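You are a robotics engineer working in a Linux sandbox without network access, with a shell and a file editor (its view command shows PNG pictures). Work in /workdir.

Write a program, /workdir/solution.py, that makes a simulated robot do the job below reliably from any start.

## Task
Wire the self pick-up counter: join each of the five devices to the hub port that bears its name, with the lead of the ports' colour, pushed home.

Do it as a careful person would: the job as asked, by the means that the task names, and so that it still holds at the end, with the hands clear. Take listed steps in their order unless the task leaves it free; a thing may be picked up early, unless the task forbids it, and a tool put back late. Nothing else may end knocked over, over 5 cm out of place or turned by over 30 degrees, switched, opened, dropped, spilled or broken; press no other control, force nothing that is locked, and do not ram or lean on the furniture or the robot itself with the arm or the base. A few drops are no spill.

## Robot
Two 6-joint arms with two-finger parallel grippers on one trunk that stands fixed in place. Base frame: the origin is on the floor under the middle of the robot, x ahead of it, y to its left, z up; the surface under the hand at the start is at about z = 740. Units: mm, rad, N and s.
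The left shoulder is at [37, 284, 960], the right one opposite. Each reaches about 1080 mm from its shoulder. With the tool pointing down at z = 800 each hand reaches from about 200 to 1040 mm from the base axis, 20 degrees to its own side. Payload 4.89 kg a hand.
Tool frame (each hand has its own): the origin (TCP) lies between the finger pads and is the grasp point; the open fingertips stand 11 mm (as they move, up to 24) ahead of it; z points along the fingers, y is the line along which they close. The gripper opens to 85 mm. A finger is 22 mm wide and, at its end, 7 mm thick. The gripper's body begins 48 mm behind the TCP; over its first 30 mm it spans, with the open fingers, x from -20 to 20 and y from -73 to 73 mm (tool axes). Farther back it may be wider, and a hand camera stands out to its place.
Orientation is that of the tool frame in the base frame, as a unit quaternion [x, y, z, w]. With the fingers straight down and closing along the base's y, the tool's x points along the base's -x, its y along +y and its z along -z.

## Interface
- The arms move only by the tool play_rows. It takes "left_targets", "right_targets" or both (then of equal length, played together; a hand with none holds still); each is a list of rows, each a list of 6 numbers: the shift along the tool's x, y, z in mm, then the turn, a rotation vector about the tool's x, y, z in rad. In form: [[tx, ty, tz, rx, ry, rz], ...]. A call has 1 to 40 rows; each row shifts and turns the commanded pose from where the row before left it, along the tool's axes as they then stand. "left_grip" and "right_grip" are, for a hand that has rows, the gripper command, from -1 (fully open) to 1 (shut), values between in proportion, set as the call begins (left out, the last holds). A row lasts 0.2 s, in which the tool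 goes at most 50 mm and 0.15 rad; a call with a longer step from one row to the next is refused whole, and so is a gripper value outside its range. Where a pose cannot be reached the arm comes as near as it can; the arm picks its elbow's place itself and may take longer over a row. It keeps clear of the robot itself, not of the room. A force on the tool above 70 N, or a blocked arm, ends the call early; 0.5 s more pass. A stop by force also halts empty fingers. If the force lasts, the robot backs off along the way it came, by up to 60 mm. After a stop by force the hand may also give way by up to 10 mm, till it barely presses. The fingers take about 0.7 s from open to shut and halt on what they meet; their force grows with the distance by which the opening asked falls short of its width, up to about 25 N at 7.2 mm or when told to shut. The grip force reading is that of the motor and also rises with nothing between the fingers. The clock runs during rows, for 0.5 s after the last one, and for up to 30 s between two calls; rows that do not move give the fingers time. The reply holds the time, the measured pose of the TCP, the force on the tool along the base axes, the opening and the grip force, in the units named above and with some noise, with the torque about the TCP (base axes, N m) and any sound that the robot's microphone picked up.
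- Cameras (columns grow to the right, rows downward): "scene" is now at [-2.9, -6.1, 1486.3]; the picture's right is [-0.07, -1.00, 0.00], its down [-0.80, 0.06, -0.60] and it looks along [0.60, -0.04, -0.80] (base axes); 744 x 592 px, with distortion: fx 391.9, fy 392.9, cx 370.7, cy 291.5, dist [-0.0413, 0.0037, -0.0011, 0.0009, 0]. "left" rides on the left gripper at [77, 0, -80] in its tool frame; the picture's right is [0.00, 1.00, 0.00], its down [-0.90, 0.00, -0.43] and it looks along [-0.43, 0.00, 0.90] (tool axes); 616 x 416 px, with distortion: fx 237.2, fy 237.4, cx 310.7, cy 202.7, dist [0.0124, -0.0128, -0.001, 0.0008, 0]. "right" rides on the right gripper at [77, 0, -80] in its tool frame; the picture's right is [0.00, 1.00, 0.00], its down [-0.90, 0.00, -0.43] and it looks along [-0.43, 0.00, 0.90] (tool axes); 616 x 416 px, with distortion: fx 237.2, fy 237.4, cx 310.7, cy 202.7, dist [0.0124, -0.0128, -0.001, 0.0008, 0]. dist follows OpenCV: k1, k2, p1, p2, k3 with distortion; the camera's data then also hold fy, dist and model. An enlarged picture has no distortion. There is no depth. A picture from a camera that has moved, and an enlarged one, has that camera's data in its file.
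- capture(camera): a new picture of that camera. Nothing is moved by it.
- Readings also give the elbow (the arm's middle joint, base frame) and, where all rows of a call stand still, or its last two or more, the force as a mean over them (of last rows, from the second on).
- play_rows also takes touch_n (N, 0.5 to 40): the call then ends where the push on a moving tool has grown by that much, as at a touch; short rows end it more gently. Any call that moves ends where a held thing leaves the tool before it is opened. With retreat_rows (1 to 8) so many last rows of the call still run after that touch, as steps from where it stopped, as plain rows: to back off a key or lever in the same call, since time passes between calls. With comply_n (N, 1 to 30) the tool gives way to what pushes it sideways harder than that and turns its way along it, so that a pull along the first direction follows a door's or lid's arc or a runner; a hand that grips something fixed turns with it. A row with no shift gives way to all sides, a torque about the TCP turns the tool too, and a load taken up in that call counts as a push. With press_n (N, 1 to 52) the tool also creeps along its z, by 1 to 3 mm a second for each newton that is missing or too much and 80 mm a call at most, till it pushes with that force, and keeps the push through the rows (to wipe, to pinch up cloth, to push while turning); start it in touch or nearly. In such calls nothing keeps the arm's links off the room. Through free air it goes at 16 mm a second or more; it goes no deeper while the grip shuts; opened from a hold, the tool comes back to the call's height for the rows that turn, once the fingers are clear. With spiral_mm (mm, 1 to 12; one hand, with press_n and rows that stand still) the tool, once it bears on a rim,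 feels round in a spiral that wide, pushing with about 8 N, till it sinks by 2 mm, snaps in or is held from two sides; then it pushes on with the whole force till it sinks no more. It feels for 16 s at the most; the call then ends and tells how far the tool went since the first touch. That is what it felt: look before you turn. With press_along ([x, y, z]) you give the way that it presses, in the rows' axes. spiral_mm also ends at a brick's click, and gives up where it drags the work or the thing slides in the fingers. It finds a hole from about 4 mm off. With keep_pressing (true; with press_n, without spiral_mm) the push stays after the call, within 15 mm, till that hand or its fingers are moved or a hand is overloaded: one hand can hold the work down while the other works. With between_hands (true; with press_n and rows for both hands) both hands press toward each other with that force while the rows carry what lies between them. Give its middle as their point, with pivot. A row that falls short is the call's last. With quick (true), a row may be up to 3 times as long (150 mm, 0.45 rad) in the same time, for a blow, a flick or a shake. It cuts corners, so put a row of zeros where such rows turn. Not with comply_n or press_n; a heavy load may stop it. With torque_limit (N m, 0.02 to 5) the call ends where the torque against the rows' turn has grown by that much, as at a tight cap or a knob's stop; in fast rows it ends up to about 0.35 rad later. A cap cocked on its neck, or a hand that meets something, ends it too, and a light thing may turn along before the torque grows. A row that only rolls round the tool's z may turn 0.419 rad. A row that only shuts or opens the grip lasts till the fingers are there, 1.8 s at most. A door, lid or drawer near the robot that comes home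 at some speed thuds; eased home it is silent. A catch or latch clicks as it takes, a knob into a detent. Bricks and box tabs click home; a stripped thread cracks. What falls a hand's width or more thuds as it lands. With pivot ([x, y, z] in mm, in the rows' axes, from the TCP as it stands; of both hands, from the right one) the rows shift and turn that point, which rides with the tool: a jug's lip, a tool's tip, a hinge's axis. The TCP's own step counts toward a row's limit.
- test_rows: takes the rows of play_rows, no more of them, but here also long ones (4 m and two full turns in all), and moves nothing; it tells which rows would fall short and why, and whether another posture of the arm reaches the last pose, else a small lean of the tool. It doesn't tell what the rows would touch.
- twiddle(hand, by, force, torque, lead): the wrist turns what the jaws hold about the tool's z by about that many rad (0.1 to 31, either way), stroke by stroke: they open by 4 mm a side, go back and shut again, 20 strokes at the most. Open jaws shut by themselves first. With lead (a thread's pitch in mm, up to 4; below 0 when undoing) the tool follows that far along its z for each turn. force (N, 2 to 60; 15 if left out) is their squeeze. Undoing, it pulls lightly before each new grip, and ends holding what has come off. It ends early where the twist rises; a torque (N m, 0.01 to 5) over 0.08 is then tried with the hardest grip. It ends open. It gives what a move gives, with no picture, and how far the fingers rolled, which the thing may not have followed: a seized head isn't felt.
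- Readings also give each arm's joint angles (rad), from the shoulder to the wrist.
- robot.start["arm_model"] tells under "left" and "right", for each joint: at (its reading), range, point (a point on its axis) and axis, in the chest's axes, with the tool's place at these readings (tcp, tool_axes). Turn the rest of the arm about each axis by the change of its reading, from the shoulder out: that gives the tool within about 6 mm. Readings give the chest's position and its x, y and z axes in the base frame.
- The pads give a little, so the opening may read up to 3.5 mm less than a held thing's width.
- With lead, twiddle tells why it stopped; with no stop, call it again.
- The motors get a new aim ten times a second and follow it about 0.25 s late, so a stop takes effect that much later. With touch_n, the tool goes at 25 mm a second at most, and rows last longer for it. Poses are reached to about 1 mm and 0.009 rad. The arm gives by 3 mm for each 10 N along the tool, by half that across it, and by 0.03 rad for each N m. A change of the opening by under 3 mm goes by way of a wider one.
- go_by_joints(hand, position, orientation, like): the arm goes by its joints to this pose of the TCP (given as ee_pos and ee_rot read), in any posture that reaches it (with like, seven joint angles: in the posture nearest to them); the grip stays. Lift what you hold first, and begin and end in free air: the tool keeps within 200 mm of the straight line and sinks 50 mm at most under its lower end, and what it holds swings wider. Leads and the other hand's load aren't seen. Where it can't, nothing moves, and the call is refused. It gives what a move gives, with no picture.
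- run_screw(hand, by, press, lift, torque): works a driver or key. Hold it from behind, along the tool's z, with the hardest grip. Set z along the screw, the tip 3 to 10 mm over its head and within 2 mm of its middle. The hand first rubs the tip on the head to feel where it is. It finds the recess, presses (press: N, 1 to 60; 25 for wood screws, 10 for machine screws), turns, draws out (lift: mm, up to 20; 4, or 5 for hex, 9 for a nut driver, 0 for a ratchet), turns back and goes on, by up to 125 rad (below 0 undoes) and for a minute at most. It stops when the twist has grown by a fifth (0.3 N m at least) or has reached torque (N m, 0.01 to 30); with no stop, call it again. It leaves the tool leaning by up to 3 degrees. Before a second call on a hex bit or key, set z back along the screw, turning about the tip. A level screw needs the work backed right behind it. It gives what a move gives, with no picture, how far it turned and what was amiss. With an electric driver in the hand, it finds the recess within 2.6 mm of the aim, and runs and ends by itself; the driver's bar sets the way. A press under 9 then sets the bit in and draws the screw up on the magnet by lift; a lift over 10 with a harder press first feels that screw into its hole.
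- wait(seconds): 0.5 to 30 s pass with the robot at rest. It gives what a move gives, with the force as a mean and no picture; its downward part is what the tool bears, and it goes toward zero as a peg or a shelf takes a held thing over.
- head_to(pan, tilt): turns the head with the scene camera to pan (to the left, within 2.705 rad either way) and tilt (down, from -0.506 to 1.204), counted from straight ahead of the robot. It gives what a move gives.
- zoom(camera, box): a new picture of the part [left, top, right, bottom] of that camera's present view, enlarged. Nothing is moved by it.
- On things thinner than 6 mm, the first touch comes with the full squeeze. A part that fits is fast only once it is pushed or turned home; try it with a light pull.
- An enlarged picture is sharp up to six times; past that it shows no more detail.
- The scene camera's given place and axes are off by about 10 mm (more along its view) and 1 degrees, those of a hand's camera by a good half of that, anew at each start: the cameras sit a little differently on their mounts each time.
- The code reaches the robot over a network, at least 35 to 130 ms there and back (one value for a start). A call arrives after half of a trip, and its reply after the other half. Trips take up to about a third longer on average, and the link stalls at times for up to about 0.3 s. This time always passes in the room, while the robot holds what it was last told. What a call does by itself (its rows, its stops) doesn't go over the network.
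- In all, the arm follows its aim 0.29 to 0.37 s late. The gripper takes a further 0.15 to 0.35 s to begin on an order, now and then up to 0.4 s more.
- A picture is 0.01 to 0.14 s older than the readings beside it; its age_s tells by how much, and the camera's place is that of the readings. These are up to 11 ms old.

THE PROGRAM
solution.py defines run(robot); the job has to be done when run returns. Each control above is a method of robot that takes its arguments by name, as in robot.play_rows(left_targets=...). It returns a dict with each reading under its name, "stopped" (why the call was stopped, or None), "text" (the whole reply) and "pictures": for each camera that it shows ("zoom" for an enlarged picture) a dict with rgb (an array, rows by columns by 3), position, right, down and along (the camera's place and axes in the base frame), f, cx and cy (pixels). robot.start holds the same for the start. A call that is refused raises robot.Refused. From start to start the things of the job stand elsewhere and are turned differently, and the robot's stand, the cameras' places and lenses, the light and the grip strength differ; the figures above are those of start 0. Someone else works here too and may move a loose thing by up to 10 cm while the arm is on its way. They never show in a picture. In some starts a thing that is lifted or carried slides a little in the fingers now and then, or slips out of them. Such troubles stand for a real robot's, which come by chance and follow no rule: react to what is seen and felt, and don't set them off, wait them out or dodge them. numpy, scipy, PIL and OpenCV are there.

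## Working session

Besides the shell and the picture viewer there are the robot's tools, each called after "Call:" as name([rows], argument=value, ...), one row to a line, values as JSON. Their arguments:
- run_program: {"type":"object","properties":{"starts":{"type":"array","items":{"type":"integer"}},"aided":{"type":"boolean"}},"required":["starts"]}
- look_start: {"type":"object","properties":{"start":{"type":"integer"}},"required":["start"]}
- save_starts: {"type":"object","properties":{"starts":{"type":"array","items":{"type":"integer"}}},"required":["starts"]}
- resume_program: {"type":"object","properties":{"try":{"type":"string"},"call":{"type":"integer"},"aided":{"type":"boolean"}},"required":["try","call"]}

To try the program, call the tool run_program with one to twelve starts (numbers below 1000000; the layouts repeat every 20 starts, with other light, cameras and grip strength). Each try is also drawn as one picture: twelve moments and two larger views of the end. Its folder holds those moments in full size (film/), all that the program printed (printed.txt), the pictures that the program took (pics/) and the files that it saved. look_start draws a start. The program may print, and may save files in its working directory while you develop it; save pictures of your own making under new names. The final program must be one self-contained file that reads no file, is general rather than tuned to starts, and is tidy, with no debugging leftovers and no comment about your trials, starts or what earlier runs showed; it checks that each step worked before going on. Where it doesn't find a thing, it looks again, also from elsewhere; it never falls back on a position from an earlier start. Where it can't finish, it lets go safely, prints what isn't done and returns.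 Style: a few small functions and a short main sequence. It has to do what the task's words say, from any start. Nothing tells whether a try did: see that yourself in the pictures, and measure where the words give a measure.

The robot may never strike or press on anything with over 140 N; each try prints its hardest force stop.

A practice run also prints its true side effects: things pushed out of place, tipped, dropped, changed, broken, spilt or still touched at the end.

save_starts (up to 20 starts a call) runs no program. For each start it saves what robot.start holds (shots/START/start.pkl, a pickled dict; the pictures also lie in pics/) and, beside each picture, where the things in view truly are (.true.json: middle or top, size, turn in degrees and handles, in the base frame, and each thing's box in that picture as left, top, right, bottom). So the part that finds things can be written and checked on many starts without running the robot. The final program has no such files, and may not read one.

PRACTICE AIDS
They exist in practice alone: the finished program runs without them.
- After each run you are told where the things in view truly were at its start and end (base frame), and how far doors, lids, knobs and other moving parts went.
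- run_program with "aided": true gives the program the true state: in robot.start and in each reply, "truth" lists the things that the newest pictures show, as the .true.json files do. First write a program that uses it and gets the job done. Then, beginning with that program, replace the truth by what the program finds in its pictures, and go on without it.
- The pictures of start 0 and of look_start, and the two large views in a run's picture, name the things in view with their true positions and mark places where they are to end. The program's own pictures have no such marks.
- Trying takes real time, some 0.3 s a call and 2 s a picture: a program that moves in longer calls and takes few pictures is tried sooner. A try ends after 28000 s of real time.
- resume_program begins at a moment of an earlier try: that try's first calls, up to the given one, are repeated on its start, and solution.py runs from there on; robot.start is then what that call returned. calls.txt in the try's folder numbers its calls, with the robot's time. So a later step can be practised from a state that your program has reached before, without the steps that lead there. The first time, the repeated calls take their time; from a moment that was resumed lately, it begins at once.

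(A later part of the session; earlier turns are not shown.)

```bash
cd /workdir && sed -n 520,1010p solution.py
```

```text
    points = plane_grid(middle + 4 * UP, rack.left, rack.inward, 480, 270, 1.)
    maps = lead_maps(picture.sample(points), table_colour(picture, middle))
    lines = [cv2.line(np.zeros((41, 41), np.uint8), (0, 20 - rise), (40, 20 + rise), 1) for rise in range(-20, 21, 2)]

    def bridged(mask):
        return np.any([cv2.morphologyEx(np.uint8(mask), cv2.MORPH_CLOSE, line) for line in lines], axis=0)

    pairs = set()
    for lower, match in maps.items():
        mask = cv2.morphologyEx(np.uint8(match > .5), cv2.MORPH_OPEN, np.ones((2, 2)))
        _, labels, boxes, _ = cv2.connectedComponentsWithStats(mask)
        pieces = [labels == label for label in np.flatnonzero((boxes[:, 2] > 32) & (boxes[:, 4] > 150))[1:]]
        if len(pieces) > 1:
            gaps = bridged(np.any(pieces, axis=0)) & ~np.any([bridged(piece) for piece in pieces], axis=0)
            pairs |= {(upper, lower) for upper in maps if upper != lower and (maps[upper][gaps] > .5).sum() > 18}
    return pairs


# ---------------------------------------------------------------- planning

def gripper_outline(opening):
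    """Points on the gripper in the tool frame, from its half sizes at heights over the fingertips."""
    finger = opening / 2
    heights = [0, 6, 7, 38, 45, 60, 95, 130]
    widths = [finger + 7, finger + 7, finger + 14, finger + 14, 40 + finger / 2, 52, 67, 67]
    depths = [11, 11, 11, 11, 14, 20, 20, 20]
    return np.array([[x * np.interp(t, heights, depths), y * np.interp(t, heights, widths), FINGER_REACH - t]
                     for t in np.r_[heights, np.arange(3, 130, 4)] for x in (-1, 0, 1) for y in np.linspace(-1, 1, 9)])


def is_clear(rack, seated, place, axes, opening):
    """Whether the gripper can come down to a pose without touching the devices, their plugs or the things beside."""
    points = place + gripper_outline(opening) @ axes.T
    (out, along), rise = rack.locate(points), points[:, 2] - rack.table_z
    hits = (out < 2) & (along > RACK_SPAN[0]) & (along < RACK_SPAN[1]) & (rise < RACK_HEIGHT)
    hits |= (along < MAT[1]) & (rise < RACK_HEIGHT)
    for index in seated:
        hits |= (out < BLOCK + BOOT + 3) & (np.abs(along - PORTS[index][1]) < 11) & (rise < PORT_RISE + 9)
    return not hits.any()


def pose_on_table(rack, point, axes, opening, least=1.8):
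    """The pose with the fingertips at point, drawn back along the fingers as far as the table demands."""
    place = point - FINGER_REACH * axes[:, 2]
    lowest = (place + gripper_outline(opening) @ axes.T)[:, 2].min()
    return place - max(0, rack.table_z + least - lowest) / -axes[2, 2] * axes[:, 2], axes


def plan_grasp(rack, seated, plug, tilt):
    """A grasp with the camera behind the plug, if need be leaning a little sideways off an obstacle."""
    opening = plug.shape.width + 10
    for lean, back in product((0, .09, -.09, .17, -.17), (3, 7)):
        axes = pointing_down(plug.yaw, tilt - plug.pose[4]) @ turn([1, 0, 0], lean)
        tips = plug.place - back * plug.axes[:, 0] + (plug.shape.height / 2 - 2) * axes[:, 2]
        pose = pose_on_table(rack, tips, axes, opening, 1 if lean else 1.8)
        if is_clear(rack, seated, *pose, opening):
            return pose
    return None


def plan_rake(arm, rack, seated, plug, tries):
    """The poses by which this arm's shut fingers reach behind a plug and draw it towards the table's middle."""
    way = 1 if rack.locate(plug.place)[0] < 130 else -1
    yaw = rack.yaw + np.copysign(np.pi / 2, np.sin(plug.yaw - rack.yaw))
    axes = turn(rack.left, -.6 * way) @ pointing_down(yaw)
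    backs = np.roll([30, 45, 15, 0] if way > 0 else [8, 30, 0], -tries)
    for stroke, back, gap in product((85, 55, 35), backs, (26, 20, 14)):
        out, along = rack.locate(plug.place - back * heading(plug.yaw))
        place, _ = pose_on_table(rack, rack.point(max(out - way * gap, 7), along, 0), axes, 0)
        end = place - way * stroke * rack.inward
        stops = [(point, axes) for point in (place + 110 * UP, place, end, end + 110 * UP)]
        if all(is_clear(rack, seated, point, axes, 0) for point in np.linspace(place, end, 9)) and arm.reaches(*stops):
            return stops
    return None


def read_clutter(picture, plug):
    """What lies at each mm along a plug, from 63 mm behind its middle to 57 mm ahead: whether another lead crosses
    there, and how much cable and how much of a thicker thing lie beside it."""
    width, _, tip = plug.shape
    along = heading(plug.yaw)
    points = plane_grid(plug.place + 3 * UP - 3 * along, along, heading(plug.yaw + np.pi / 2), 120, width + 32, 1.)
    maps = lead_maps(picture.sample(points), table_colour(picture, plug.place, 120))
    maps['white'][16:-16, 76:int(80 + tip)] = 0  # the plug's own metal tip
    anything, sides = np.max(list(maps.values()), axis=0), np.r_[:14, -14:0]

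    def crosses(match):
        goes_on = np.convolve(match[sides[5:-5]].mean(axis=0), np.ones(15), 'same') > 1
        return goes_on & (match[19:-19].mean(axis=0) > .35)

    across = np.any([crosses(match) for colour, match in maps.items() if colour != plug.colour], axis=0)
    across[:49] &= maps[plug.colour][14:-14, :49].sum(axis=0) < 2.5  # but not under the plug's own cable
    thick = cv2.morphologyEx(anything, cv2.MORPH_OPEN, np.ones((8, 8)))
    return across, anything[sides[5:-5]].mean(axis=0), thick[sides].mean(axis=0)


def plan_landing(rack, seated, plug, grasp, picture, tries):
    """How far along the plug the fingers come down to miss what lies across it, how far they stay up so as not
    to catch a cable beside it, and how far they then draw it back so that its tip lifts nothing."""
    (place, axes), (width, _, tip) = grasp, plug.shape
    across, beside, thick = read_clutter(picture, plug)
    clutter = np.convolve(across + beside + 5 * thick, np.ones(27), 'same')
    shifts = [shift for shift in range(-44, 45, 2)
              if is_clear(rack, seated, place + shift * heading(plug.yaw), axes, width + 10)]
    second = any(PORTS[index][0] == plug.colour for index in seated)

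    def cost(shift):
        trapped = 3 * across[47:60 + shift].sum() * (shift > 0) + 6 * second * across[27:min(71 + shift, 60)].sum()
        return clutter[60 + shift] + trapped + abs(shift) / 12 + tries ** 2 * np.sin(shift / 9 + 2 * tries)

    landing = min(shifts, key=cost)
    covered = np.flatnonzero(across[:int(80 + tip)] & (np.arange(80 + tip) >= min(47, 60 + landing)))
    withdrawal = min(85 + tip - covered[0], 4 - min(shifts)) if covered.size else 0
    clearance = (place + FINGER_REACH * axes[:, 2])[2] - rack.table_z
    crowded = landing or beside[47:74].max() > .08
    return landing, max(0, 5.3 - clearance) if crowded else 0, withdrawal


def plan_lay(rack, colour, start, hang, lane=HANG_LANES[0]):
    """The poses that take a lead's first plug from start to its device. The lead is drawn out from under the others
    and, with hang, lifted and laid down afresh. The plug turns low over the table, so that the cable doesn't twist."""
    way, along = outward(colour), PORTS[device_port(colour)][1]
    far = DRAW_LEFT if way > 0 else DRAW_RIGHT
    stops = [(lane, far, height, 1) for height in ((150, 230, 150) if colour == 'green' else (150,))]
    if hang:
        stops = [(lane, rack.locate(start)[1], 150, 0), *stops]
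        stops += [(lane, far - way * back, height, 1)
                  for back, height in ((340, 535), (340, 480), (225, 375), (85, 205), (0, 140))]
    stops += [(100, .9 * far + .1 * along, 130, .3), (60, .55 * far + .45 * along, 100, 0), (50, along, 80, 0)]
    return [(rack.point(*place), pointing_down(rack.yaw + way * turned * np.pi / 2)) for *place, turned in stops]


def plan_fold(rack, plug, index):
    """The poses that take a lead's second plug to its port. The arc is the higher, the more slack it makes,
    so that the cable folds instead of pushing."""
    other_end = rack.port(mate(index))
    slack = np.linalg.norm(plug.place - other_end) - np.linalg.norm(rack.port(index) - other_end)
    height = np.clip(85 + .55 * slack, 125, 220)
    along = (rack.locate(plug.place)[1] + PORTS[index][1]) / 2
    half_turned = pointing_down(rack.yaw + np.angle(np.exp(1j * (plug.yaw - rack.yaw))) / 2)
    return [(rack.point(100, along, height), half_turned),
            (rack.point(50, PORTS[index][1], .45 * height + 60), pointing_down(rack.yaw))]


def plan_carry(rack, seated, plug):
    """The port for a plug, the side of the hand that suits best, and the poses on the way there."""
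    index, side = device_port(plug.colour), outward(plug.colour)
    if index not in seated and mate(index) not in seated:
        points_inward = side * heading(plug.yaw) @ rack.left < -.3
        return index, side, plan_lay(rack, plug.colour, plug.place, hang=points_inward)
    index = mate(index) if index in seated else index
    return index, plug.place[1] + rack.port(index)[1], plan_fold(rack, plug, index)


def reachable_grasp(arm, rack, seated, plug):
    """The most upright grasp by which this arm can take a plug all the way to its port, or None."""
    index, _, stops = plan_carry(rack, seated, plug)
    grasps = filter(None, (plan_grasp(rack, seated, plug, tilt) for tilt in TILTS))
    return next(((place, axes) for place, axes in grasps
                 if arm.reaches((place + 95 * UP, axes), place - 8 * rack.inward, place + 55 * UP, *stops,
                                rack.point(17, PORTS[index][1], 55))), None)


# ---------------------------------------------------------------- handling a plug

def inspect(arm, rack, seated, rough):
    """Looks at a plug from its side and from above; returns its pose and the picture from above, or None."""
    axes = pointing_down(rough.yaw)
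    over = rough.place + axes @ [-70, 0, -143]
    beside = 100 * np.copysign(1, axes[:, 1] @ (rack.point(150, 0, 0) - rough.place)) * axes[:, 1]
    pictures = []
    for place in (over + beside, over):
        arm.move((place, axes), rest=2, opening=85)
        pictures.append(arm.look_at(rough.place))
    found = spot_plugs(pictures[1], rack, rough.place, 130, [rough.colour], seated)
    plug = found and fit_plug(pictures, rack, found[0])
    return (plug, pictures[1]) if plug and plug.doubt < .16 else (None, None)


def rise(arm, rack):
    """Goes straight up until the fingers are clear of the devices."""
    arm.move(np.r_[arm.aim[:2], max(arm.aim[2], rack.table_z + 125)], step=20)


def rake(arm, rack, stops):
    """Sets the shut fingers on the table, a little farther on if they meet a cable, and draws them along."""
    over, (start, _), (end, _), _ = stops
    if arm.move(over, opening=0) and arm.move(start + 25 * UP, step=20):
        if not arm.move(start, step=5, touch_n=5):
            start = start + .14 * (end - start)
            arm.move(arm.aim + 6 * UP, start + 12 * UP, step=6)
            arm.move(start, step=5, touch_n=5)
        arm.move(arm.aim + end - start + UP, step=5, touch_n=15)
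    rise(arm, rack)


def close_in(arm, plug, grasp, landing):
    """Brings the open fingers down around a plug, pushing aside what lies across it; tells whether they got there."""
    (place, axes), along = grasp, heading(plug.yaw)
    start = place + landing * along
    arm.move((start + 95 * UP, axes), opening=plug.shape.width + 10)
    arm.move((start + 22 * UP, axes), step=20)
    if np.linalg.norm(arm.place - start - 22 * UP) > 8:
        return False
    arm.move(start, step=5, touch_n=10)
    if arm.place[2] > start[2] + 4:
        return False
    if landing:
        arm.move(place - 5 * np.sign(landing) * along, place, step=4, touch_n=12)
    return True


def pick(arm, plug, grasp, landing, shallow, withdrawal):
    """Takes a plug and lifts it a little. Returns its place and direction in the tool frame, or None if the fingers
    hold anything other than just the plug."""
    (width, height, _), along = plug.shape, heading(plug.yaw)
    if not close_in(arm, plug, (grasp[0] + shallow * UP, grasp[1]), landing):
        return None
    arm.grip(0)
    offset, direction = hold_of(arm, plug)
    drawn_back = arm.aim - withdrawal * along
    arm.move(arm.aim + 3 * UP, drawn_back + 3 * UP, drawn_back + 14 * UP, step=6)
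    if height - 1.5 < arm.read('opening') < width + .95:
        if lies_on_side(arm, plug):
            return offset, direction
        held = Plug(plug.colour, np.r_[arm.place + arm.axes @ offset, plug.pose[3:5], 0])
        slid, hidden = lag(arm.look_at(held.place - 20 * along), held, 22, (-22, 16), 45)
        if abs(slid) < 8 and hidden < .2:
            return offset - slid * direction * (slid < -3), direction
    arm.move(arm.aim - 12 * UP, step=7)
    return None


def hold_of(arm, plug):
    """A plug's place and direction in the tool frame, once the fingers have centred it."""
    return (plug.place - arm.place) @ arm.axes * [1, 0, 1], plug.axes[:, 0] @ arm.axes


def lies_on_side(arm, plug):
    width, height, _ = plug.shape
    return width > height and arm.read('opening') < (width + height) / 2


def put_down(arm, rack, point, axes):
    """Lowers the held plug onto the table."""
    place, axes = pose_on_table(rack, point + 5 * UP, axes, arm.read('opening') + 10, 3)
    arm.move(arm.aim + 30 * UP, (place + 70 * UP, axes), step=25)
    arm.move(place + 15 * UP, step=20)
    arm.move(place, step=5, touch_n=4)


def lay_flat(arm, rack, tries):
    """Rolls a plug that is held by its top and bottom, and puts it down pointing at the rack."""
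    for roll, shift in product((1.05 * (-1) ** tries, -1.05 * (-1) ** tries), (0, 90, -90)):
        point = rack.point(125, np.clip(rack.locate(arm.place)[1] + shift, -250, 250), 0)
        axes = pointing_down(rack.yaw) @ turn([1, 0, 0], roll)
        above = point + 130 * UP, pointing_down(rack.yaw)
        if arm.reaches(arm.aim + 50 * UP, above, (point + 90 * UP, axes), point + 30 * UP):
            arm.move(arm.aim + 50 * UP, above, step=20)
            return put_down(arm, rack, point, axes)
    return put_down(arm, rack, arm.place * [1, 1, 0] + rack.table_z * UP, arm.aim_axes)


def push_home(arm, rack, home):
    """Pushes the held plug along its port to the tool's place home and on; tells whether it snapped in."""
    still_pressing = arm.move(home + 10 * rack.inward, step=1.2, touch_n=22)
    snapped = arm.heard('snap')
    if still_pressing:
        arm.move(arm.aim + min(0, arm.read('force') @ rack.inward + 3) / 3.3 * rack.inward, step=2)
    return snapped


def plug_in(arm, rack, plug, hold, index):
    """Brings the held plug down in front of its port and pushes it in, feeling for the hole if need be."""
    offset, direction = hold
    axes = pointing_down(rack.yaw, np.arctan2(direction[2], -direction[0]))
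    home = seated_plug(rack, index).place - axes @ offset
    before = home - (plug.shape.tip + 5) * rack.inward
    if not (arm.move((before - 12 * rack.inward, axes), step=14) and arm.move(before, step=4, rest=1)):
        return False
    snapped = push_home(arm, rack, home)
    if not snapped and arm.read('opening') > 5:
        arm.move(arm.aim - 2 * rack.inward, step=2)
        arm.move(rest=3, press_n=24, press_along=(rack.inward @ axes).tolist(), spiral_mm=6)
        snapped = arm.heard('snap')
    if not snapped:
        arm.move(arm.aim - 30 * rack.inward, step=4)
    return snapped


def take_seated(arm, rack, index):
    """Grips a plug in its port; returns its place and direction in the tool frame, or None."""
    plug = seated_plug(rack, index)
    width, height, _ = plug.shape
    place = plug.place - 3 * rack.inward + (FINGER_REACH + 2 - height / 2) * UP
    arm.move((place + 95 * UP, pointing_down(rack.yaw)), opening=width + 10)
    arm.move(place + 22 * UP, step=20)
    if arm.move(place, step=5, touch_n=6):
        arm.grip(0)
        arm.move(rest=2)
        if abs(arm.read('opening') - width) < 1.2:
            return hold_of(arm, plug)
    return None


def let_go(arm, rack, plug):
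    arm.grip(max(arm.read('opening') + 4, plug.shape.width + 9))
    rise(arm, rack)


# ---------------------------------------------------------------- looking over the table

def shows_plugged(picture, rack, index):
    colour, along = PORTS[index]
    width, height, _ = PLUGS[colour]
    points = plane_grid(rack.point(18, along, PORT_RISE + height / 2), rack.left, rack.inward, width - 6, 12, 1.)
    if not picture.shows(points).all():
        return False
    return lead_maps(picture.sample(points), table_colour(picture, rack.point(130, along, 0)))[colour].mean() > .5


def overlook(arms, rack, out, shift):
    """A picture of each half of the table, with the point under the hand that took it; the left one first."""
    views = {}
    for arm in sorted(arms, key=lambda arm: arm.side * arm.place[1]):
        middle = rack.point(out, arm.side * 205 - 20 + shift, 0)
        arm.travel(middle + 310 * UP, rack.yaw)
        views[arm.name] = arm.look((118, 0, 503, 260)), middle
    return [views[name] for name in HANDS]


def survey(arms, rack, seated, shift):
    """Returns the ports that still hold their plugs, the loose plugs, and the leads that lie under another."""
    views = overlook(arms, rack, 145, shift)
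    seated = {index for index in seated if any(shows_plugged(picture, rack, index) for picture, _ in views)}
    colours = {colour for index, (colour, _) in enumerate(PORTS) if index not in seated}
    seen = [plug for picture, middle in views for plug in spot_plugs(picture, rack, middle, 600, colours, seated)]
    plugs = []
    for plug in sorted(seen, key=lambda plug: plug.doubt):
        if all(other.colour != plug.colour or np.linalg.norm(other.place - plug.place) > 22 for other in plugs):
            plugs.append(plug)
    crossings = {pair for picture, middle in views for pair in spot_crossings(picture, rack, middle)}
    return seated, plugs, {lower for upper, lower in crossings if upper in colours and upper not in LEFT_LEADS}


def standing_out(arms, rack, seated):
    """The ports whose plugs, seen from straight above, are in but not home."""
    (left, _), (right, _) = overlook(arms, rack, -45, 0)
    return {index for index in seated
            if lag(left if PORTS[index][1] > -20 else right, seated_plug(rack, index), 0, (-4, 12), 90)[0] > 1.9}


# ---------------------------------------------------------------- the job

def choose_plug(rack, plugs, covered, tries):
    """Yellow, then red, then the leads to the right from the rack outward, but an upper one before a lower one and
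    one at the table's edge before its neighbour. A lead's outer plug goes first, unless it is hard to take."""
    def cost(plug):
        lane = np.mean([rack.locate(other.place)[0] for other in plugs if other.colour == plug.colour])
        order = 2 + min(lane, 220 - lane / 10) / 100 + 2 * (plug.colour in covered)
        order = LEFT_LEADS.index(plug.colour) if plug.colour in LEFT_LEADS else order
        ahead = outward(plug.colour) * rack.locate(plug.place)[1]
        trouble = .3 * plug.cover + .1 * tries(plug) + 30 * max(0, plug.doubt - .4)
        return order + .25 * (ahead < 0) - .0006 * max(ahead, 0) + trouble

    return min((plug for plug in plugs if tries(plug) < MOST_TRIES), key=cost, default=None)


def arm_for(arms, side, plan):
    """The first arm, beginning on that side, for which plan finds a way, and that way. The other arm is parked."""
    for arm, other in (arms, arms[::-1])[::1 if side > 0 else -1]:
        park(other)
        way = plan(arm)
        if way:
            return arm, way
    return None, None


def bring_in(arms, rack, seated, plug, tries):
    """Rakes a plug that can't be taken where it lies towards the middle of the table."""
    arm, stops = arm_for(arms, plug.place[1], lambda arm: plan_rake(arm, rack, seated, plug, tries))
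    if arm:
        rake(arm, rack, stops)


def deliver(arm, rack, plug, hold, index, stops):
    """Carries the held plug through stops and plugs it in, or else puts it down; returns the ports it filled."""
    if arm.move(*stops, step=20) and plug_in(arm, rack, plug, hold, index):
        return {index}
    if arm.read('opening') > 5:
        along = np.clip(rack.locate(arm.place)[1], -380, 300)
        put_down(arm, rack, rack.point(105, along, 0), pointing_down(rack.yaw))
    return set()


def wire(arms, rack, seated, rough, tries):
    """Tries to put one loose plug into its port, or else to make it easier to take; returns the ports now filled."""
    _, side, _ = plan_carry(rack, seated, rough)
    arm, _ = arm_for(arms, side, lambda arm: reachable_grasp(arm, rack, seated, rough))
    plug, picture = inspect(arm, rack, seated, rough) if arm else (rough, None)
    grasp = arm and plug and reachable_grasp(arm, rack, seated, plug)
    if grasp:
        hold = pick(arm, plug, grasp, *plan_landing(rack, seated, plug, grasp, picture, tries))
        if hold and lies_on_side(arm, plug):
            lay_flat(arm, rack, tries)
        elif hold:
            index, _, stops = plan_carry(rack, seated, plug)
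            seated = seated | deliver(arm, rack, plug, hold, index, [arm.aim + 40 * UP, *stops])
        let_go(arm, rack, plug)
    elif plug:
        bring_in(arms, rack, seated, plug, tries)
    return seated


def lay_afresh(arms, rack, seated, index, lane):
    """Brings back the free end of a lead: pulls its other plug, lays the lead down anew and plugs that in again."""
    plug = seated_plug(rack, index)
    stops = plan_lay(rack, plug.colour, plug.place, True, lane)
    over = plug.place + 20 * UP, pointing_down(rack.yaw)
    arm, _ = arm_for(arms, outward(plug.colour), lambda arm: arm.reaches(over, *stops))
    if arm:
        hold = take_seated(arm, rack, index)
        if hold and arm.move(arm.aim - 30 * rack.inward, step=3):
            seated = seated | deliver(arm, rack, plug, hold, device_port(plug.colour), stops)
        let_go(arm, rack, plug)
    return seated


def press_again(arms, rack, index):
    """Pushes a plug that stands in its port home."""
    plug = seated_plug(rack, index)
    arm, _ = arm_for(arms, plug.place[1], lambda arm: arm.reaches((plug.place + 20 * UP, pointing_down(rack.yaw))))
    if arm:
        if take_seated(arm, rack, index):
            push_home(arm, rack, arm.aim)
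        let_go(arm, rack, plug)


def wire_all(arms, rack, seated):
    """Takes one plug after another, looking over the table each time, and finishes a lead before it begins the next;
    returns the ports that hold their plugs."""
    failed, hung, stalled = [], [], 0

    def tries(plug):
        alone = any(PORTS[index][0] == plug.colour for index in seated)
        return sum(other.colour == plug.colour and (alone or np.linalg.norm(other.place - plug.place) < 70)
                   for other in failed)

    for _ in range(MOST_ROUNDS):
        seated, plugs, covered = survey(arms, rack, seated, (0, 45, -45)[stalled % 3])
        half_done = next((index for index in seated
                          if mate(index) not in seated and hung.count(index) < len(HANG_LANES)), None)
        wanted = [plug for plug in plugs if half_done is None or plug.colour == PORTS[half_done][0]]
        plug = choose_plug(rack, wanted, covered, tries)
        if half_done is not None and stalled > (2 if plug else 0):
            seated = lay_afresh(arms, rack, seated, half_done, HANG_LANES[hung.count(half_done)])
            hung, failed, stalled = hung + [half_done], [], 0
        elif plug:
            before, seated = seated, wire(arms, rack, seated, plug, tries(plug))
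            failed = [other for other in failed + [plug] if seated == before or other.colour != plug.colour]
            stalled = stalled + 1 if seated == before else 0
        elif len(seated) == len(PORTS) or stalled > 2:
            break
        else:
            stalled += 1
    return seated


def report(home):
    missing = [f'{colour} at the {"hub" if index in HUB else "device"}'
               for index, (colour, _) in enumerate(PORTS) if index not in home]
    print('Not plugged home: ' + ', '.join(missing) if missing else 'All five leads are plugged in.')


def run(robot):
    arms = [Arm(robot, name) for name in HANDS]
    rack = find_rack(robot, arms)
    if rack is None:
        print('Not done: the ports were not found, and no lead is plugged in.')
        return
    seated, loose = set(), set()
    for _ in range(MOST_CHECKS):
        for index in loose:
            press_again(arms, rack, index)
        seated = wire_all(arms, rack, seated)
        loose = standing_out(arms, rack, seated)
        if len(seated - loose) == len(PORTS):
            break
    for arm in arms:
        park(arm)
    report(seated - loose)
```

View /workdir/runs/037_start205/film.png

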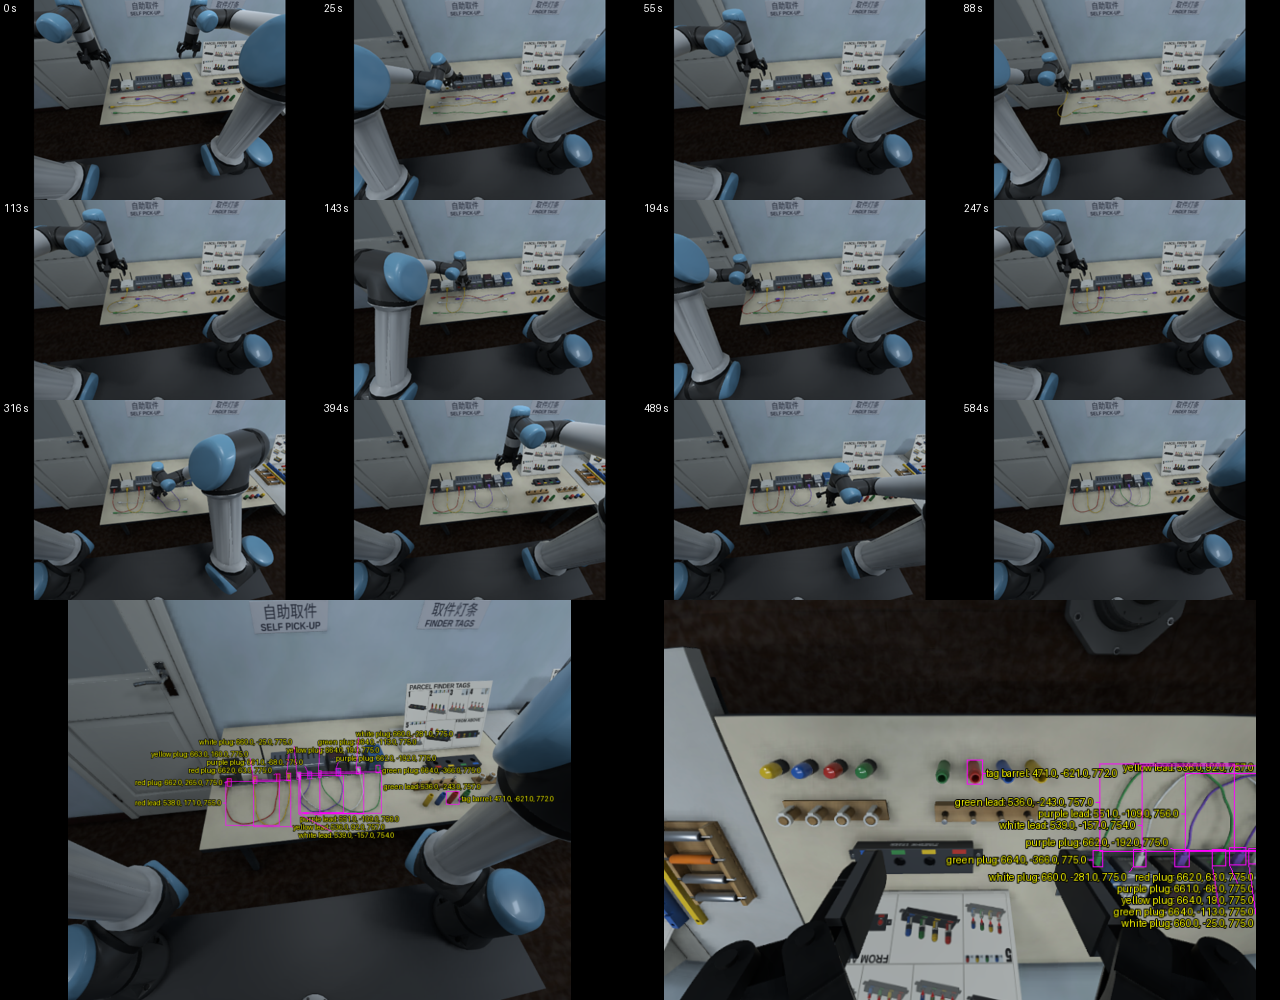

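Call:
run_program(starts=[210,211,212,213,214,215,216,217,218,219])

```text
start 210: the program ran to its end; ended at 644 s after 352 calls; force stops 0; side effects: none; picture: runs/038_start210/film.png
truly, at the start (base frame, mm): red lead middle [400.0, 19.0, 743.0]; red plug middle [396.0, 271.0, 746.0], turned 1.0 degrees; red plug middle [405.0, -232.0, 746.0], turned -179.0 degrees; purple lead middle [348.0, -133.0, 742.0]; purple plug middle [369.0, 98.0, 745.0], turned -5.0 degrees; purple plug middle [327.0, -363.0, 745.0], turned 175.0 degrees; yellow lead middle [419.0, -96.0, 743.0]; yellow plug middle [429.0, 148.0, 746.0], turned -2.0 degrees; yellow plug middle [408.0, -339.0, 746.0], turned 178.0 degrees; green lead middle [263.0, -37.0, 742.0]; green plug middle [267.0, 227.0, 745.0], turned -1.0 degrees; green plug middle [259.0, -301.0, 745.0], turned 179.0 degrees; white lead middle [251.0, 42.0, 742.0]; white plug middle [257.0, 302.0, 745.0], turned -1.0 degrees; white plug middle [246.0, -218.0, 745.0], turned 179.0 degrees
truly, at the end (base frame, mm): red lead middle [339.0, 172.0, 755.0]; red plug middle [462.0, 265.0, 775.0], turned -90.0 degrees; red plug middle [462.0, 63.0, 775.0], turned -90.0 degrees; purple lead middle [343.0, -133.0, 755.0]; purple plug middle [461.0, -69.0, 775.0], turned -90.0 degrees; purple plug middle [462.0, -192.0, 775.0], turned -90.0 degrees; yellow lead middle [337.0, 98.0, 756.0]; yellow plug middle [463.0, 160.0, 775.0], turned -90.0 degrees; yellow plug middle [464.0, 19.0, 775.0], turned -90.0 degrees; green lead middle [337.0, -245.0, 755.0]; green plug middle [464.0, -113.0, 775.0], turned -105.0 degrees; green plug middle [464.0, -366.0, 775.0], turned -90.0 degrees; white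 lead middle [338.0, -157.0, 758.0]; white plug middle [460.0, -25.0, 775.0], turned -90.0 degrees; white plug middle [460.0, -281.0, 775.0], turned -90.0 degrees; battery middle [361.0, -621.0, 767.0], turned -90.0 degrees
All five leads are plugged in.

start 211: the program ran to its end; ended at 552 s after 296 calls; force stops 0; side effects: none; picture: runs/038_start211/film.png
truly, at the start (base frame, mm): red lead middle [453.0, 56.0, 743.0]; red plug middle [422.0, 305.0, 746.0], turned 7.0 degrees; red plug middle [486.0, -194.0, 746.0], turned -173.0 degrees; purple lead middle [419.0, -132.0, 742.0]; purple plug middle [407.0, 99.0, 745.0], turned 3.0 degrees; purple plug middle [433.0, -363.0, 745.0], turned -177.0 degrees; yellow lead middle [346.0, -20.0, 744.0]; yellow plug middle [328.0, 219.0, 746.0], turned -11.0 degrees; yellow plug middle [375.0, -257.0, 746.0], turned 177.0 degrees; green lead middle [357.0, -73.0, 742.0]; green plug middle [401.0, 187.0, 745.0], turned -10.0 degrees; green plug middle [313.0, -332.0, 745.0], turned 171.0 degrees; white lead middle [281.0, 3.0, 742.0]; white plug middle [274.0, 263.0, 745.0], turned 2.0 degrees; white plug middle [289.0, -257.0, 745.0], turned -178.0 degrees; battery middle [411.0, -517.0, 767.0], turned -90.0 degrees
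truly, at the end (base frame, mm): red lead middle [390.0, 160.0, 754.0]; red plug middle [512.0, 265.0, 775.0], turned -90.0 degrees; red plug middle [512.0, 63.0, 775.0], turned -89.0 degrees; purple lead middle [396.0, -143.0, 756.0]; purple plug middle [512.0, -69.0, 775.0], turned -90.0 degrees; purple plug middle [512.0, -192.0, 775.0], turned -90.0 degrees; yellow lead middle [386.0, 87.0, 756.0]; yellow plug middle [513.0, 160.0, 775.0], turned -90.0 degrees; yellow plug middle [514.0, 19.0, 775.0], turned -90.0 degrees; green lead middle [387.0, -242.0, 756.0]; green plug middle [514.0, -113.0, 775.0], turned -90.0 degrees; green plug middle [514.0, -366.0, 775.0], turned -90.0 degrees; white lead middle [387.0, -156.0, 755.0]; white plug middle [510.0, -25.0, 775.0], turned -90.0 degrees; white plug middle [510.0, -281.0, 774.0], turned -90.0 degrees; battery middle [411.0, -621.0, 767.0], turned -90.0 degrees
All five leads are plugged in.

start 212: the program ran to its end; ended at 513 s after 270 calls; force stops 0; side effects: none; picture: runs/038_start212/film.png
truly, at the start (base frame, mm): red lead middle [482.0, 113.0, 743.0]; red plug middle [473.0, 365.0, 746.0], turned 2.0 degrees; red plug middle [491.0, -138.0, 746.0], turned -178.0 degrees; purple lead middle [460.0, 43.0, 742.0]; purple plug middle [461.0, 274.0, 745.0], turned 0.0 degrees; purple plug middle [460.0, -189.0, 745.0], turned 180.0 degrees; yellow lead middle [414.0, 138.0, 743.0]; yellow plug middle [428.0, 381.0, 746.0], turned -3.0 degrees; yellow plug middle [399.0, -106.0, 746.0], turned 177.0 degrees; green lead middle [350.0, -3.0, 744.0]; green plug middle [368.0, 257.0, 746.0], turned -18.0 degrees; green plug middle [365.0, -262.0, 745.0], turned 179.0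 degrees; white lead middle [343.0, 107.0, 744.0]; white plug middle [370.0, 365.0, 745.0], turned -2.0 degrees; white plug middle [357.0, -147.0, 747.0], turned -168.0 degrees; battery middle [461.0, -417.0, 767.0], turned -90.0 degrees
truly, at the end (base frame, mm): red lead middle [438.0, 264.0, 754.0]; red plug middle [562.0, 365.0, 775.0], turned -90.0 degrees; red plug middle [562.0, 163.0, 775.0], turned -90.0 degrees; purple lead middle [445.0, -34.0, 755.0]; purple plug middle [561.0, 31.0, 775.0], turned -90.0 degrees; purple plug middle [561.0, -92.0, 775.0], turned -90.0 degrees; yellow lead middle [436.0, 186.0, 756.0]; yellow plug middle [563.0, 260.0, 775.0], turned -90.0 degrees; yellow plug middle [563.0, 119.0, 775.0], turned -90.0 degrees; green lead middle [438.0, -126.0, 757.0]; green plug middle [564.0, -13.0, 775.0], turned -90.0 degrees; green plug middle [564.0, -266.0, 775.0], turned -90.0 degrees; white lead middle [441.0, -73.0, 757.0]; white plug middle [560.0, 75.0, 775.0], turned -90.0 degrees; white plug middle [560.0, -181.0, 775.0], turned -90.0 degrees; battery middle [461.0, -573.0, 767.0], turned -90.0 degrees
All five leads are plugged in.

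start 213: the program ran to its end; ended at 1718 s after 917 calls; force stops 1, the hardest at 155 N; side effects: none; picture: runs/038_start213/film.png
truly, at the start (base frame, mm): red lead middle [554.0, 46.0, 743.0]; red plug middle [541.0, 298.0, 746.0], turned 3.0 degrees; red plug middle [561.0, -206.0, 746.0], turned 179.0 degrees; purple lead middle [557.0, -129.0, 742.0]; purple plug middle [527.0, 100.0, 745.0], turned 8.0 degrees; purple plug middle [589.0, -358.0, 745.0], turned -172.0 degrees; yellow lead middle [479.0, -25.0, 743.0]; yellow plug middle [495.0, 217.0, 746.0], turned 1.0 degrees; yellow plug middle [460.0, -267.0, 746.0], turned 176.0 degrees; green lead middle [513.0, -137.0, 743.0]; green plug middle [484.0, 126.0, 746.0], turned 10.0 degrees; green plug middle [538.0, -400.0, 745.0], turned -174.0 degrees; white lead middle [411.0, 50.0, 742.0]; white plug middle [415.0, 310.0, 745.0], turned -1.0 degrees; white plug middle [409.0, -210.0, 745.0], turned 179.0 degrees; battery middle [511.0, -467.0, 767.0], turned -90.0 degrees
truly, at the end (base frame, mm): red lead middle [489.0, 220.0, 753.0]; red plug middle [612.0, 315.0, 775.0], turned -90.0 degrees; red plug middle [611.0, 113.0, 774.0], turned -90.0 degrees; purple lead middle [507.0, -39.0, 757.0]; purple plug middle [611.0, -19.0, 775.0], turned -90.0 degrees; purple plug middle [611.0, -141.0, 775.0], turned -92.0 degrees; yellow lead middle [492.0, 111.0, 755.0]; yellow plug middle [613.0, 210.0, 775.0], turned -90.0 degrees; yellow plug middle [614.0, 69.0, 775.0], turned -90.0 degrees; green lead middle [546.0, -147.0, 762.0]; green plug middle [614.0, -63.0, 775.0], turned -90.0 degrees; green plug middle [614.0, -316.0, 775.0], turned -90.0 degrees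; white lead middle [489.0, -106.0, 757.0]; white plug middle [610.0, 25.0, 776.0], turned -90.0 degrees; white plug middle [610.0, -231.0, 775.0], turned -90.0 degrees; tag barrel middle [421.0, -623.0, 772.0], turned -90.0 degrees
All five leads are plugged in.

start 214: the program ran to its end; ended at 538 s after 285 calls; force stops 0; side effects: none; picture: runs/038_start214/film.png
truly, at the start (base frame, mm): red lead middle [516.0, 143.0, 743.0]; red plug middle [537.0, 394.0, 746.0], turned -5.0 degrees; red plug middle [496.0, -108.0, 746.0], turned 175.0 degrees; purple lead middle [473.0, 21.0, 743.0]; purple plug middle [451.0, 252.0, 747.0], turned 5.0 degrees; purple plug middle [499.0, -209.0, 745.0], turned -174.0 degrees; yellow lead middle [438.0, 215.0, 743.0]; yellow plug middle [476.0, 455.0, 746.0], turned -9.0 degrees; yellow plug middle [403.0, -26.0, 746.0], turned 177.0 degrees; green lead middle [380.0, 63.0, 742.0]; green plug middle [397.0, 325.0, 745.0], turned -3.0 degrees; green plug middle [361.0, -198.0, 745.0], turned 178.0 degrees; white lead middle [358.0, 102.0, 743.0]; white plug middle [321.0, 359.0, 745.0], turned 10.0 degrees; white plug middle [420.0, -150.0, 745.0], turned -167.0 degrees; battery middle [461.0, -367.0, 767.0], turned -90.0 degrees
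truly, at the end (base frame, mm): red lead middle [438.0, 321.0, 755.0]; red plug middle [562.0, 415.0, 775.0], turned -90.0 degrees; red plug middle [562.0, 213.0, 775.0], turned -90.0 degrees; purple lead middle [444.0, 19.0, 755.0]; purple plug middle [561.0, 81.0, 775.0], turned -90.0 degrees; purple plug middle [561.0, -42.0, 775.0], turned -90.0 degrees; yellow lead middle [436.0, 240.0, 756.0]; yellow plug middle [563.0, 310.0, 775.0], turned -90.0 degrees; yellow plug middle [563.0, 169.0, 775.0], turned -90.0 degrees; green lead middle [436.0, -93.0, 756.0]; green plug middle [564.0, 37.0, 775.0], turned -90.0 degrees; green plug middle [564.0, -216.0, 775.0], turned -90.0 degrees; white lead middle [440.0, -11.0, 756.0]; white plug middle [560.0, 125.0, 775.0], turned -90.0 degrees; white plug middle [560.0, -131.0, 774.0], turned -90.0 degrees; battery middle [461.0, -523.0, 767.0], turned -90.0 degrees
All five leads are plugged in.

start 215: the program ran to its end; ended at 511 s after 271 calls; force stops 0; side effects: none; picture: runs/038_start215/film.png
truly, at the start (base frame, mm): red lead middle [456.0, 149.0, 743.0]; red plug middle [437.0, 400.0, 746.0], turned 5.0 degrees; red plug middle [478.0, -102.0, 746.0], turned -175.0 degrees; purple lead middle [417.0, -34.0, 742.0]; purple plug middle [394.0, 197.0, 745.0], turned 6.0 degrees; purple plug middle [442.0, -263.0, 745.0], turned -174.0 degrees; yellow lead middle [352.0, 161.0, 743.0]; yellow plug middle [329.0, 403.0, 746.0], turned 5.0 degrees; yellow plug middle [373.0, -82.0, 746.0], turned -175.0 degrees; green lead middle [440.0, 70.0, 742.0]; green plug middle [418.0, 334.0, 745.0], turned 5.0 degrees; green plug middle [461.0, -192.0, 745.0], turned -175.0 degrees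; white lead middle [274.0, 123.0, 742.0]; white plug middle [281.0, 383.0, 745.0], turned -1.0 degrees; white plug middle [268.0, -137.0, 745.0], turned 179.0 degrees; battery middle [411.0, -367.0, 767.0], turned -90.0 degrees
truly, at the end (base frame, mm): red lead middle [388.0, 323.0, 755.0]; red plug middle [512.0, 415.0, 775.0], turned -90.0 degrees; red plug middle [512.0, 213.0, 775.0], turned -90.0 degrees; purple lead middle [394.0, 3.0, 758.0]; purple plug middle [511.0, 81.0, 775.0], turned -90.0 degrees; purple plug middle [512.0, -42.0, 775.0], turned -90.0 degrees; yellow lead middle [386.0, 240.0, 756.0]; yellow plug middle [514.0, 310.0, 775.0], turned -90.0 degrees; yellow plug middle [513.0, 169.0, 775.0], turned -90.0 degrees; green lead middle [387.0, -86.0, 754.0]; green plug middle [514.0, 37.0, 775.0], turned -90.0 degrees; green plug middle [514.0, -216.0, 775.0], turned -90.0 degrees; white lead middle [389.0, 1.0, 755.0]; white plug middle [510.0, 125.0, 774.0], turned -90.0 degrees; white plug middle [510.0, -131.0, 774.0], turned -90.0 degrees; battery middle [411.0, -523.0, 767.0], turned -90.0 degrees
All five leads are plugged in.

start 216: the program ran to its end; ended at 660 s after 342 calls; force stops 0; side effects: none; picture: runs/038_start216/film.png
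truly, at the start (base frame, mm): red lead middle [374.0, 109.0, 743.0]; red plug middle [349.0, 359.0, 746.0], turned 6.0 degrees; red plug middle [399.0, -142.0, 746.0], turned -174.0 degrees; purple lead middle [417.0, -89.0, 742.0]; purple plug middle [435.0, 142.0, 745.0], turned -4.0 degrees; purple plug middle [399.0, -319.0, 745.0], turned 176.0 degrees; yellow lead middle [337.0, -29.0, 744.0]; yellow plug middle [344.0, 210.0, 746.0], turned -5.0 degrees; yellow plug middle [309.0, -261.0, 746.0], turned 154.0 degrees; green lead middle [312.0, -115.0, 742.0]; green plug middle [363.0, 143.0, 745.0], turned -10.0 degrees; green plug middle [251.0, -371.0, 745.0], turned 165.0 degrees; white lead middle [238.0, 52.0, 742.0]; white plug middle [248.0, 312.0, 745.0], turned -2.0 degrees; white plug middle [229.0, -208.0, 745.0], turned 178.0 degrees
truly, at the end (base frame, mm): red lead middle [339.0, 217.0, 755.0]; red plug middle [462.0, 315.0, 775.0], turned -90.0 degrees; red plug middle [462.0, 113.0, 775.0], turned -90.0 degrees; purple lead middle [346.0, -90.0, 756.0]; purple plug middle [461.0, -19.0, 775.0], turned -90.0 degrees; purple plug middle [461.0, -142.0, 775.0], turned -90.0 degrees; yellow lead middle [336.0, 142.0, 756.0]; yellow plug middle [464.0, 210.0, 775.0], turned -90.0 degrees; yellow plug middle [463.0, 69.0, 775.0], turned -90.0 degrees; green lead middle [337.0, -194.0, 755.0]; green plug middle [464.0, -63.0, 775.0], turned -90.0 degrees; green plug middle [464.0, -316.0, 775.0], turned -90.0 degrees; white lead middle [337.0, -106.0, 756.0]; white plug middle [460.0, 25.0, 775.0], turned -90.0 degrees; white plug middle [460.0, -231.0, 775.0], turned -90.0 degrees; battery middle [361.0, -623.0, 767.0], turned -90.0 degrees
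All five leads are plugged in.

start 217: the program ran to its end; ended at 523 s after 268 calls; force stops 0; side effects: none; picture: runs/038_start217/film.png
truly, at the start (base frame, mm): red lead middle [501.0, -19.0, 743.0]; red plug middle [480.0, 232.0, 746.0], turned 11.0 degrees; red plug middle [516.0, -271.0, 746.0], turned -176.0 degrees; purple lead middle [427.0, -141.0, 742.0]; purple plug middle [437.0, 91.0, 745.0], turned -2.0 degrees; purple plug middle [417.0, -372.0, 745.0], turned 178.0 degrees; yellow lead middle [458.0, -11.0, 743.0]; yellow plug middle [433.0, 231.0, 746.0], turned 6.0 degrees; yellow plug middle [481.0, -254.0, 747.0], turned -173.0 degrees; green lead middle [476.0, -184.0, 742.0]; green plug middle [469.0, 78.0, 745.0], turned 3.0 degrees; green plug middle [478.0, -446.0, 745.0], turned 179.0 degrees; white lead middle [342.0, -32.0, 742.0]; white plug middle [338.0, 228.0, 745.0], turned 1.0 degrees; white plug middle [347.0, -292.0, 745.0], turned -179.0 degrees; battery middle [461.0, -517.0, 767.0], turned -90.0 degrees
truly, at the end (base frame, mm): red lead middle [438.0, 163.0, 754.0]; red plug middle [562.0, 265.0, 775.0], turned -90.0 degrees; red plug middle [561.0, 63.0, 774.0], turned -90.0 degrees; purple lead middle [444.0, -136.0, 757.0]; purple plug middle [561.0, -69.0, 775.0], turned -90.0 degrees; purple plug middle [562.0, -192.0, 775.0], turned -90.0 degrees; yellow lead middle [436.0, 89.0, 756.0]; yellow plug middle [564.0, 160.0, 775.0], turned -90.0 degrees; yellow plug middle [563.0, 19.0, 775.0], turned -90.0 degrees; green lead middle [437.0, -240.0, 754.0]; green plug middle [564.0, -113.0, 775.0], turned -90.0 degrees; green plug middle [564.0, -366.0, 775.0], turned -90.0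 degrees; white lead middle [438.0, -156.0, 757.0]; white plug middle [560.0, -25.0, 775.0], turned -90.0 degrees; white plug middle [560.0, -281.0, 775.0], turned -90.0 degrees; battery middle [461.0, -621.0, 767.0], turned -90.0 degrees
All five leads are plugged in.

start 218: the program ran to its end; ended at 565 s after 291 calls; force stops 0; side effects: none; picture: runs/038_start218/film.png
truly, at the start (base frame, mm): red lead middle [608.0, 121.0, 743.0]; red plug middle [628.0, 370.0, 746.0], turned -6.0 degrees; red plug middle [592.0, -128.0, 746.0], turned 179.0 degrees; purple lead middle [608.0, 8.0, 742.0]; purple plug middle [642.0, 234.0, 745.0], turned -2.0 degrees; purple plug middle [548.0, -212.0, 745.0], turned 170.0 degrees; yellow lead middle [516.0, 148.0, 743.0]; yellow plug middle [515.0, 392.0, 746.0], turned 0.0 degrees; yellow plug middle [514.0, -95.0, 746.0], turned 180.0 degrees; green lead middle [503.0, -75.0, 742.0]; green plug middle [497.0, 190.0, 745.0], turned 1.0 degrees; green plug middle [507.0, -338.0, 745.0], turned -179.0 degrees; white lead middle [424.0, 81.0, 742.0]; white plug middle [417.0, 341.0, 745.0], turned 2.0 degrees; white plug middle [433.0, -179.0, 745.0], turned -178.0 degrees; battery middle [561.0, -417.0, 767.0], turned -90.0 degrees
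truly, at the end (base frame, mm): red lead middle [539.0, 263.0, 755.0]; red plug middle [662.0, 365.0, 775.0], turned -90.0 degrees; red plug middle [662.0, 163.0, 775.0], turned -90.0 degrees; purple lead middle [545.0, -26.0, 755.0]; purple plug middle [661.0, 31.0, 775.0], turned -90.0 degrees; purple plug middle [661.0, -92.0, 775.0], turned -90.0 degrees; yellow lead middle [538.0, 177.0, 756.0]; yellow plug middle [663.0, 260.0, 774.0], turned -90.0 degrees; yellow plug middle [663.0, 119.0, 775.0], turned -90.0 degrees; green lead middle [537.0, -142.0, 755.0]; green plug middle [664.0, -13.0, 775.0], turned -90.0 degrees; green plug middle [664.0, -266.0, 775.0], turned -90.0 degrees; white lead middle [538.0, -58.0, 755.0]; white plug middle [660.0, 75.0, 775.0], turned -90.0 degrees; white plug middle [659.0, -181.0, 773.0], turned -89.0 degrees; tag barrel middle [471.0, -573.0, 772.0], turned -90.0 degrees
All five leads are plugged in.

start 219: the program ran to its end; ended at 539 s after 271 calls; force stops 0; side effects: none; picture: runs/038_start219/film.png
truly, at the start (base frame, mm): red lead middle [441.0, 156.0, 743.0]; red plug middle [404.0, 405.0, 746.0], turned 8.0 degrees; red plug middle [476.0, -93.0, 746.0], turned -172.0 degrees; purple lead middle [381.0, -25.0, 742.0]; purple plug middle [396.0, 206.0, 745.0], turned -5.0 degrees; purple plug middle [363.0, -255.0, 745.0], turned 175.0 degrees; yellow lead middle [433.0, 55.0, 743.0]; yellow plug middle [401.0, 296.0, 746.0], turned 11.0 degrees; yellow plug middle [452.0, -189.0, 746.0], turned -173.0 degrees; green lead middle [331.0, -81.0, 742.0]; green plug middle [311.0, 182.0, 745.0], turned 4.0 degrees; green plug middle [351.0, -345.0, 745.0], turned -173.0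 degrees; white lead middle [275.0, 140.0, 742.0]; white plug middle [278.0, 400.0, 745.0], turned 0.0 degrees; white plug middle [274.0, -120.0, 745.0], turned 180.0 degrees; battery middle [411.0, -417.0, 767.0], turned -90.0 degrees
truly, at the end (base frame, mm): red lead middle [389.0, 261.0, 754.0]; red plug middle [511.0, 365.0, 774.0], turned -90.0 degrees; red plug middle [512.0, 163.0, 775.0], turned -90.0 degrees; purple lead middle [394.0, -37.0, 758.0]; purple plug middle [511.0, 31.0, 775.0], turned -90.0 degrees; purple plug middle [512.0, -92.0, 775.0], turned -90.0 degrees; yellow lead middle [386.0, 186.0, 757.0]; yellow plug middle [513.0, 260.0, 775.0], turned -90.0 degrees; yellow plug middle [513.0, 119.0, 775.0], turned -90.0 degrees; green lead middle [387.0, -138.0, 754.0]; green plug middle [514.0, -13.0, 775.0], turned -90.0 degrees; green plug middle [514.0, -266.0, 775.0], turned -90.0 degrees; white lead middle [388.0, -55.0, 757.0]; white plug middle [510.0, 75.0, 775.0], turned -90.0 degrees; white plug middle [510.0, -181.0, 775.0], turned -90.0 degrees; battery middle [411.0, -573.0, 767.0], turned -90.0 degrees
All five leads are plugged in.
```

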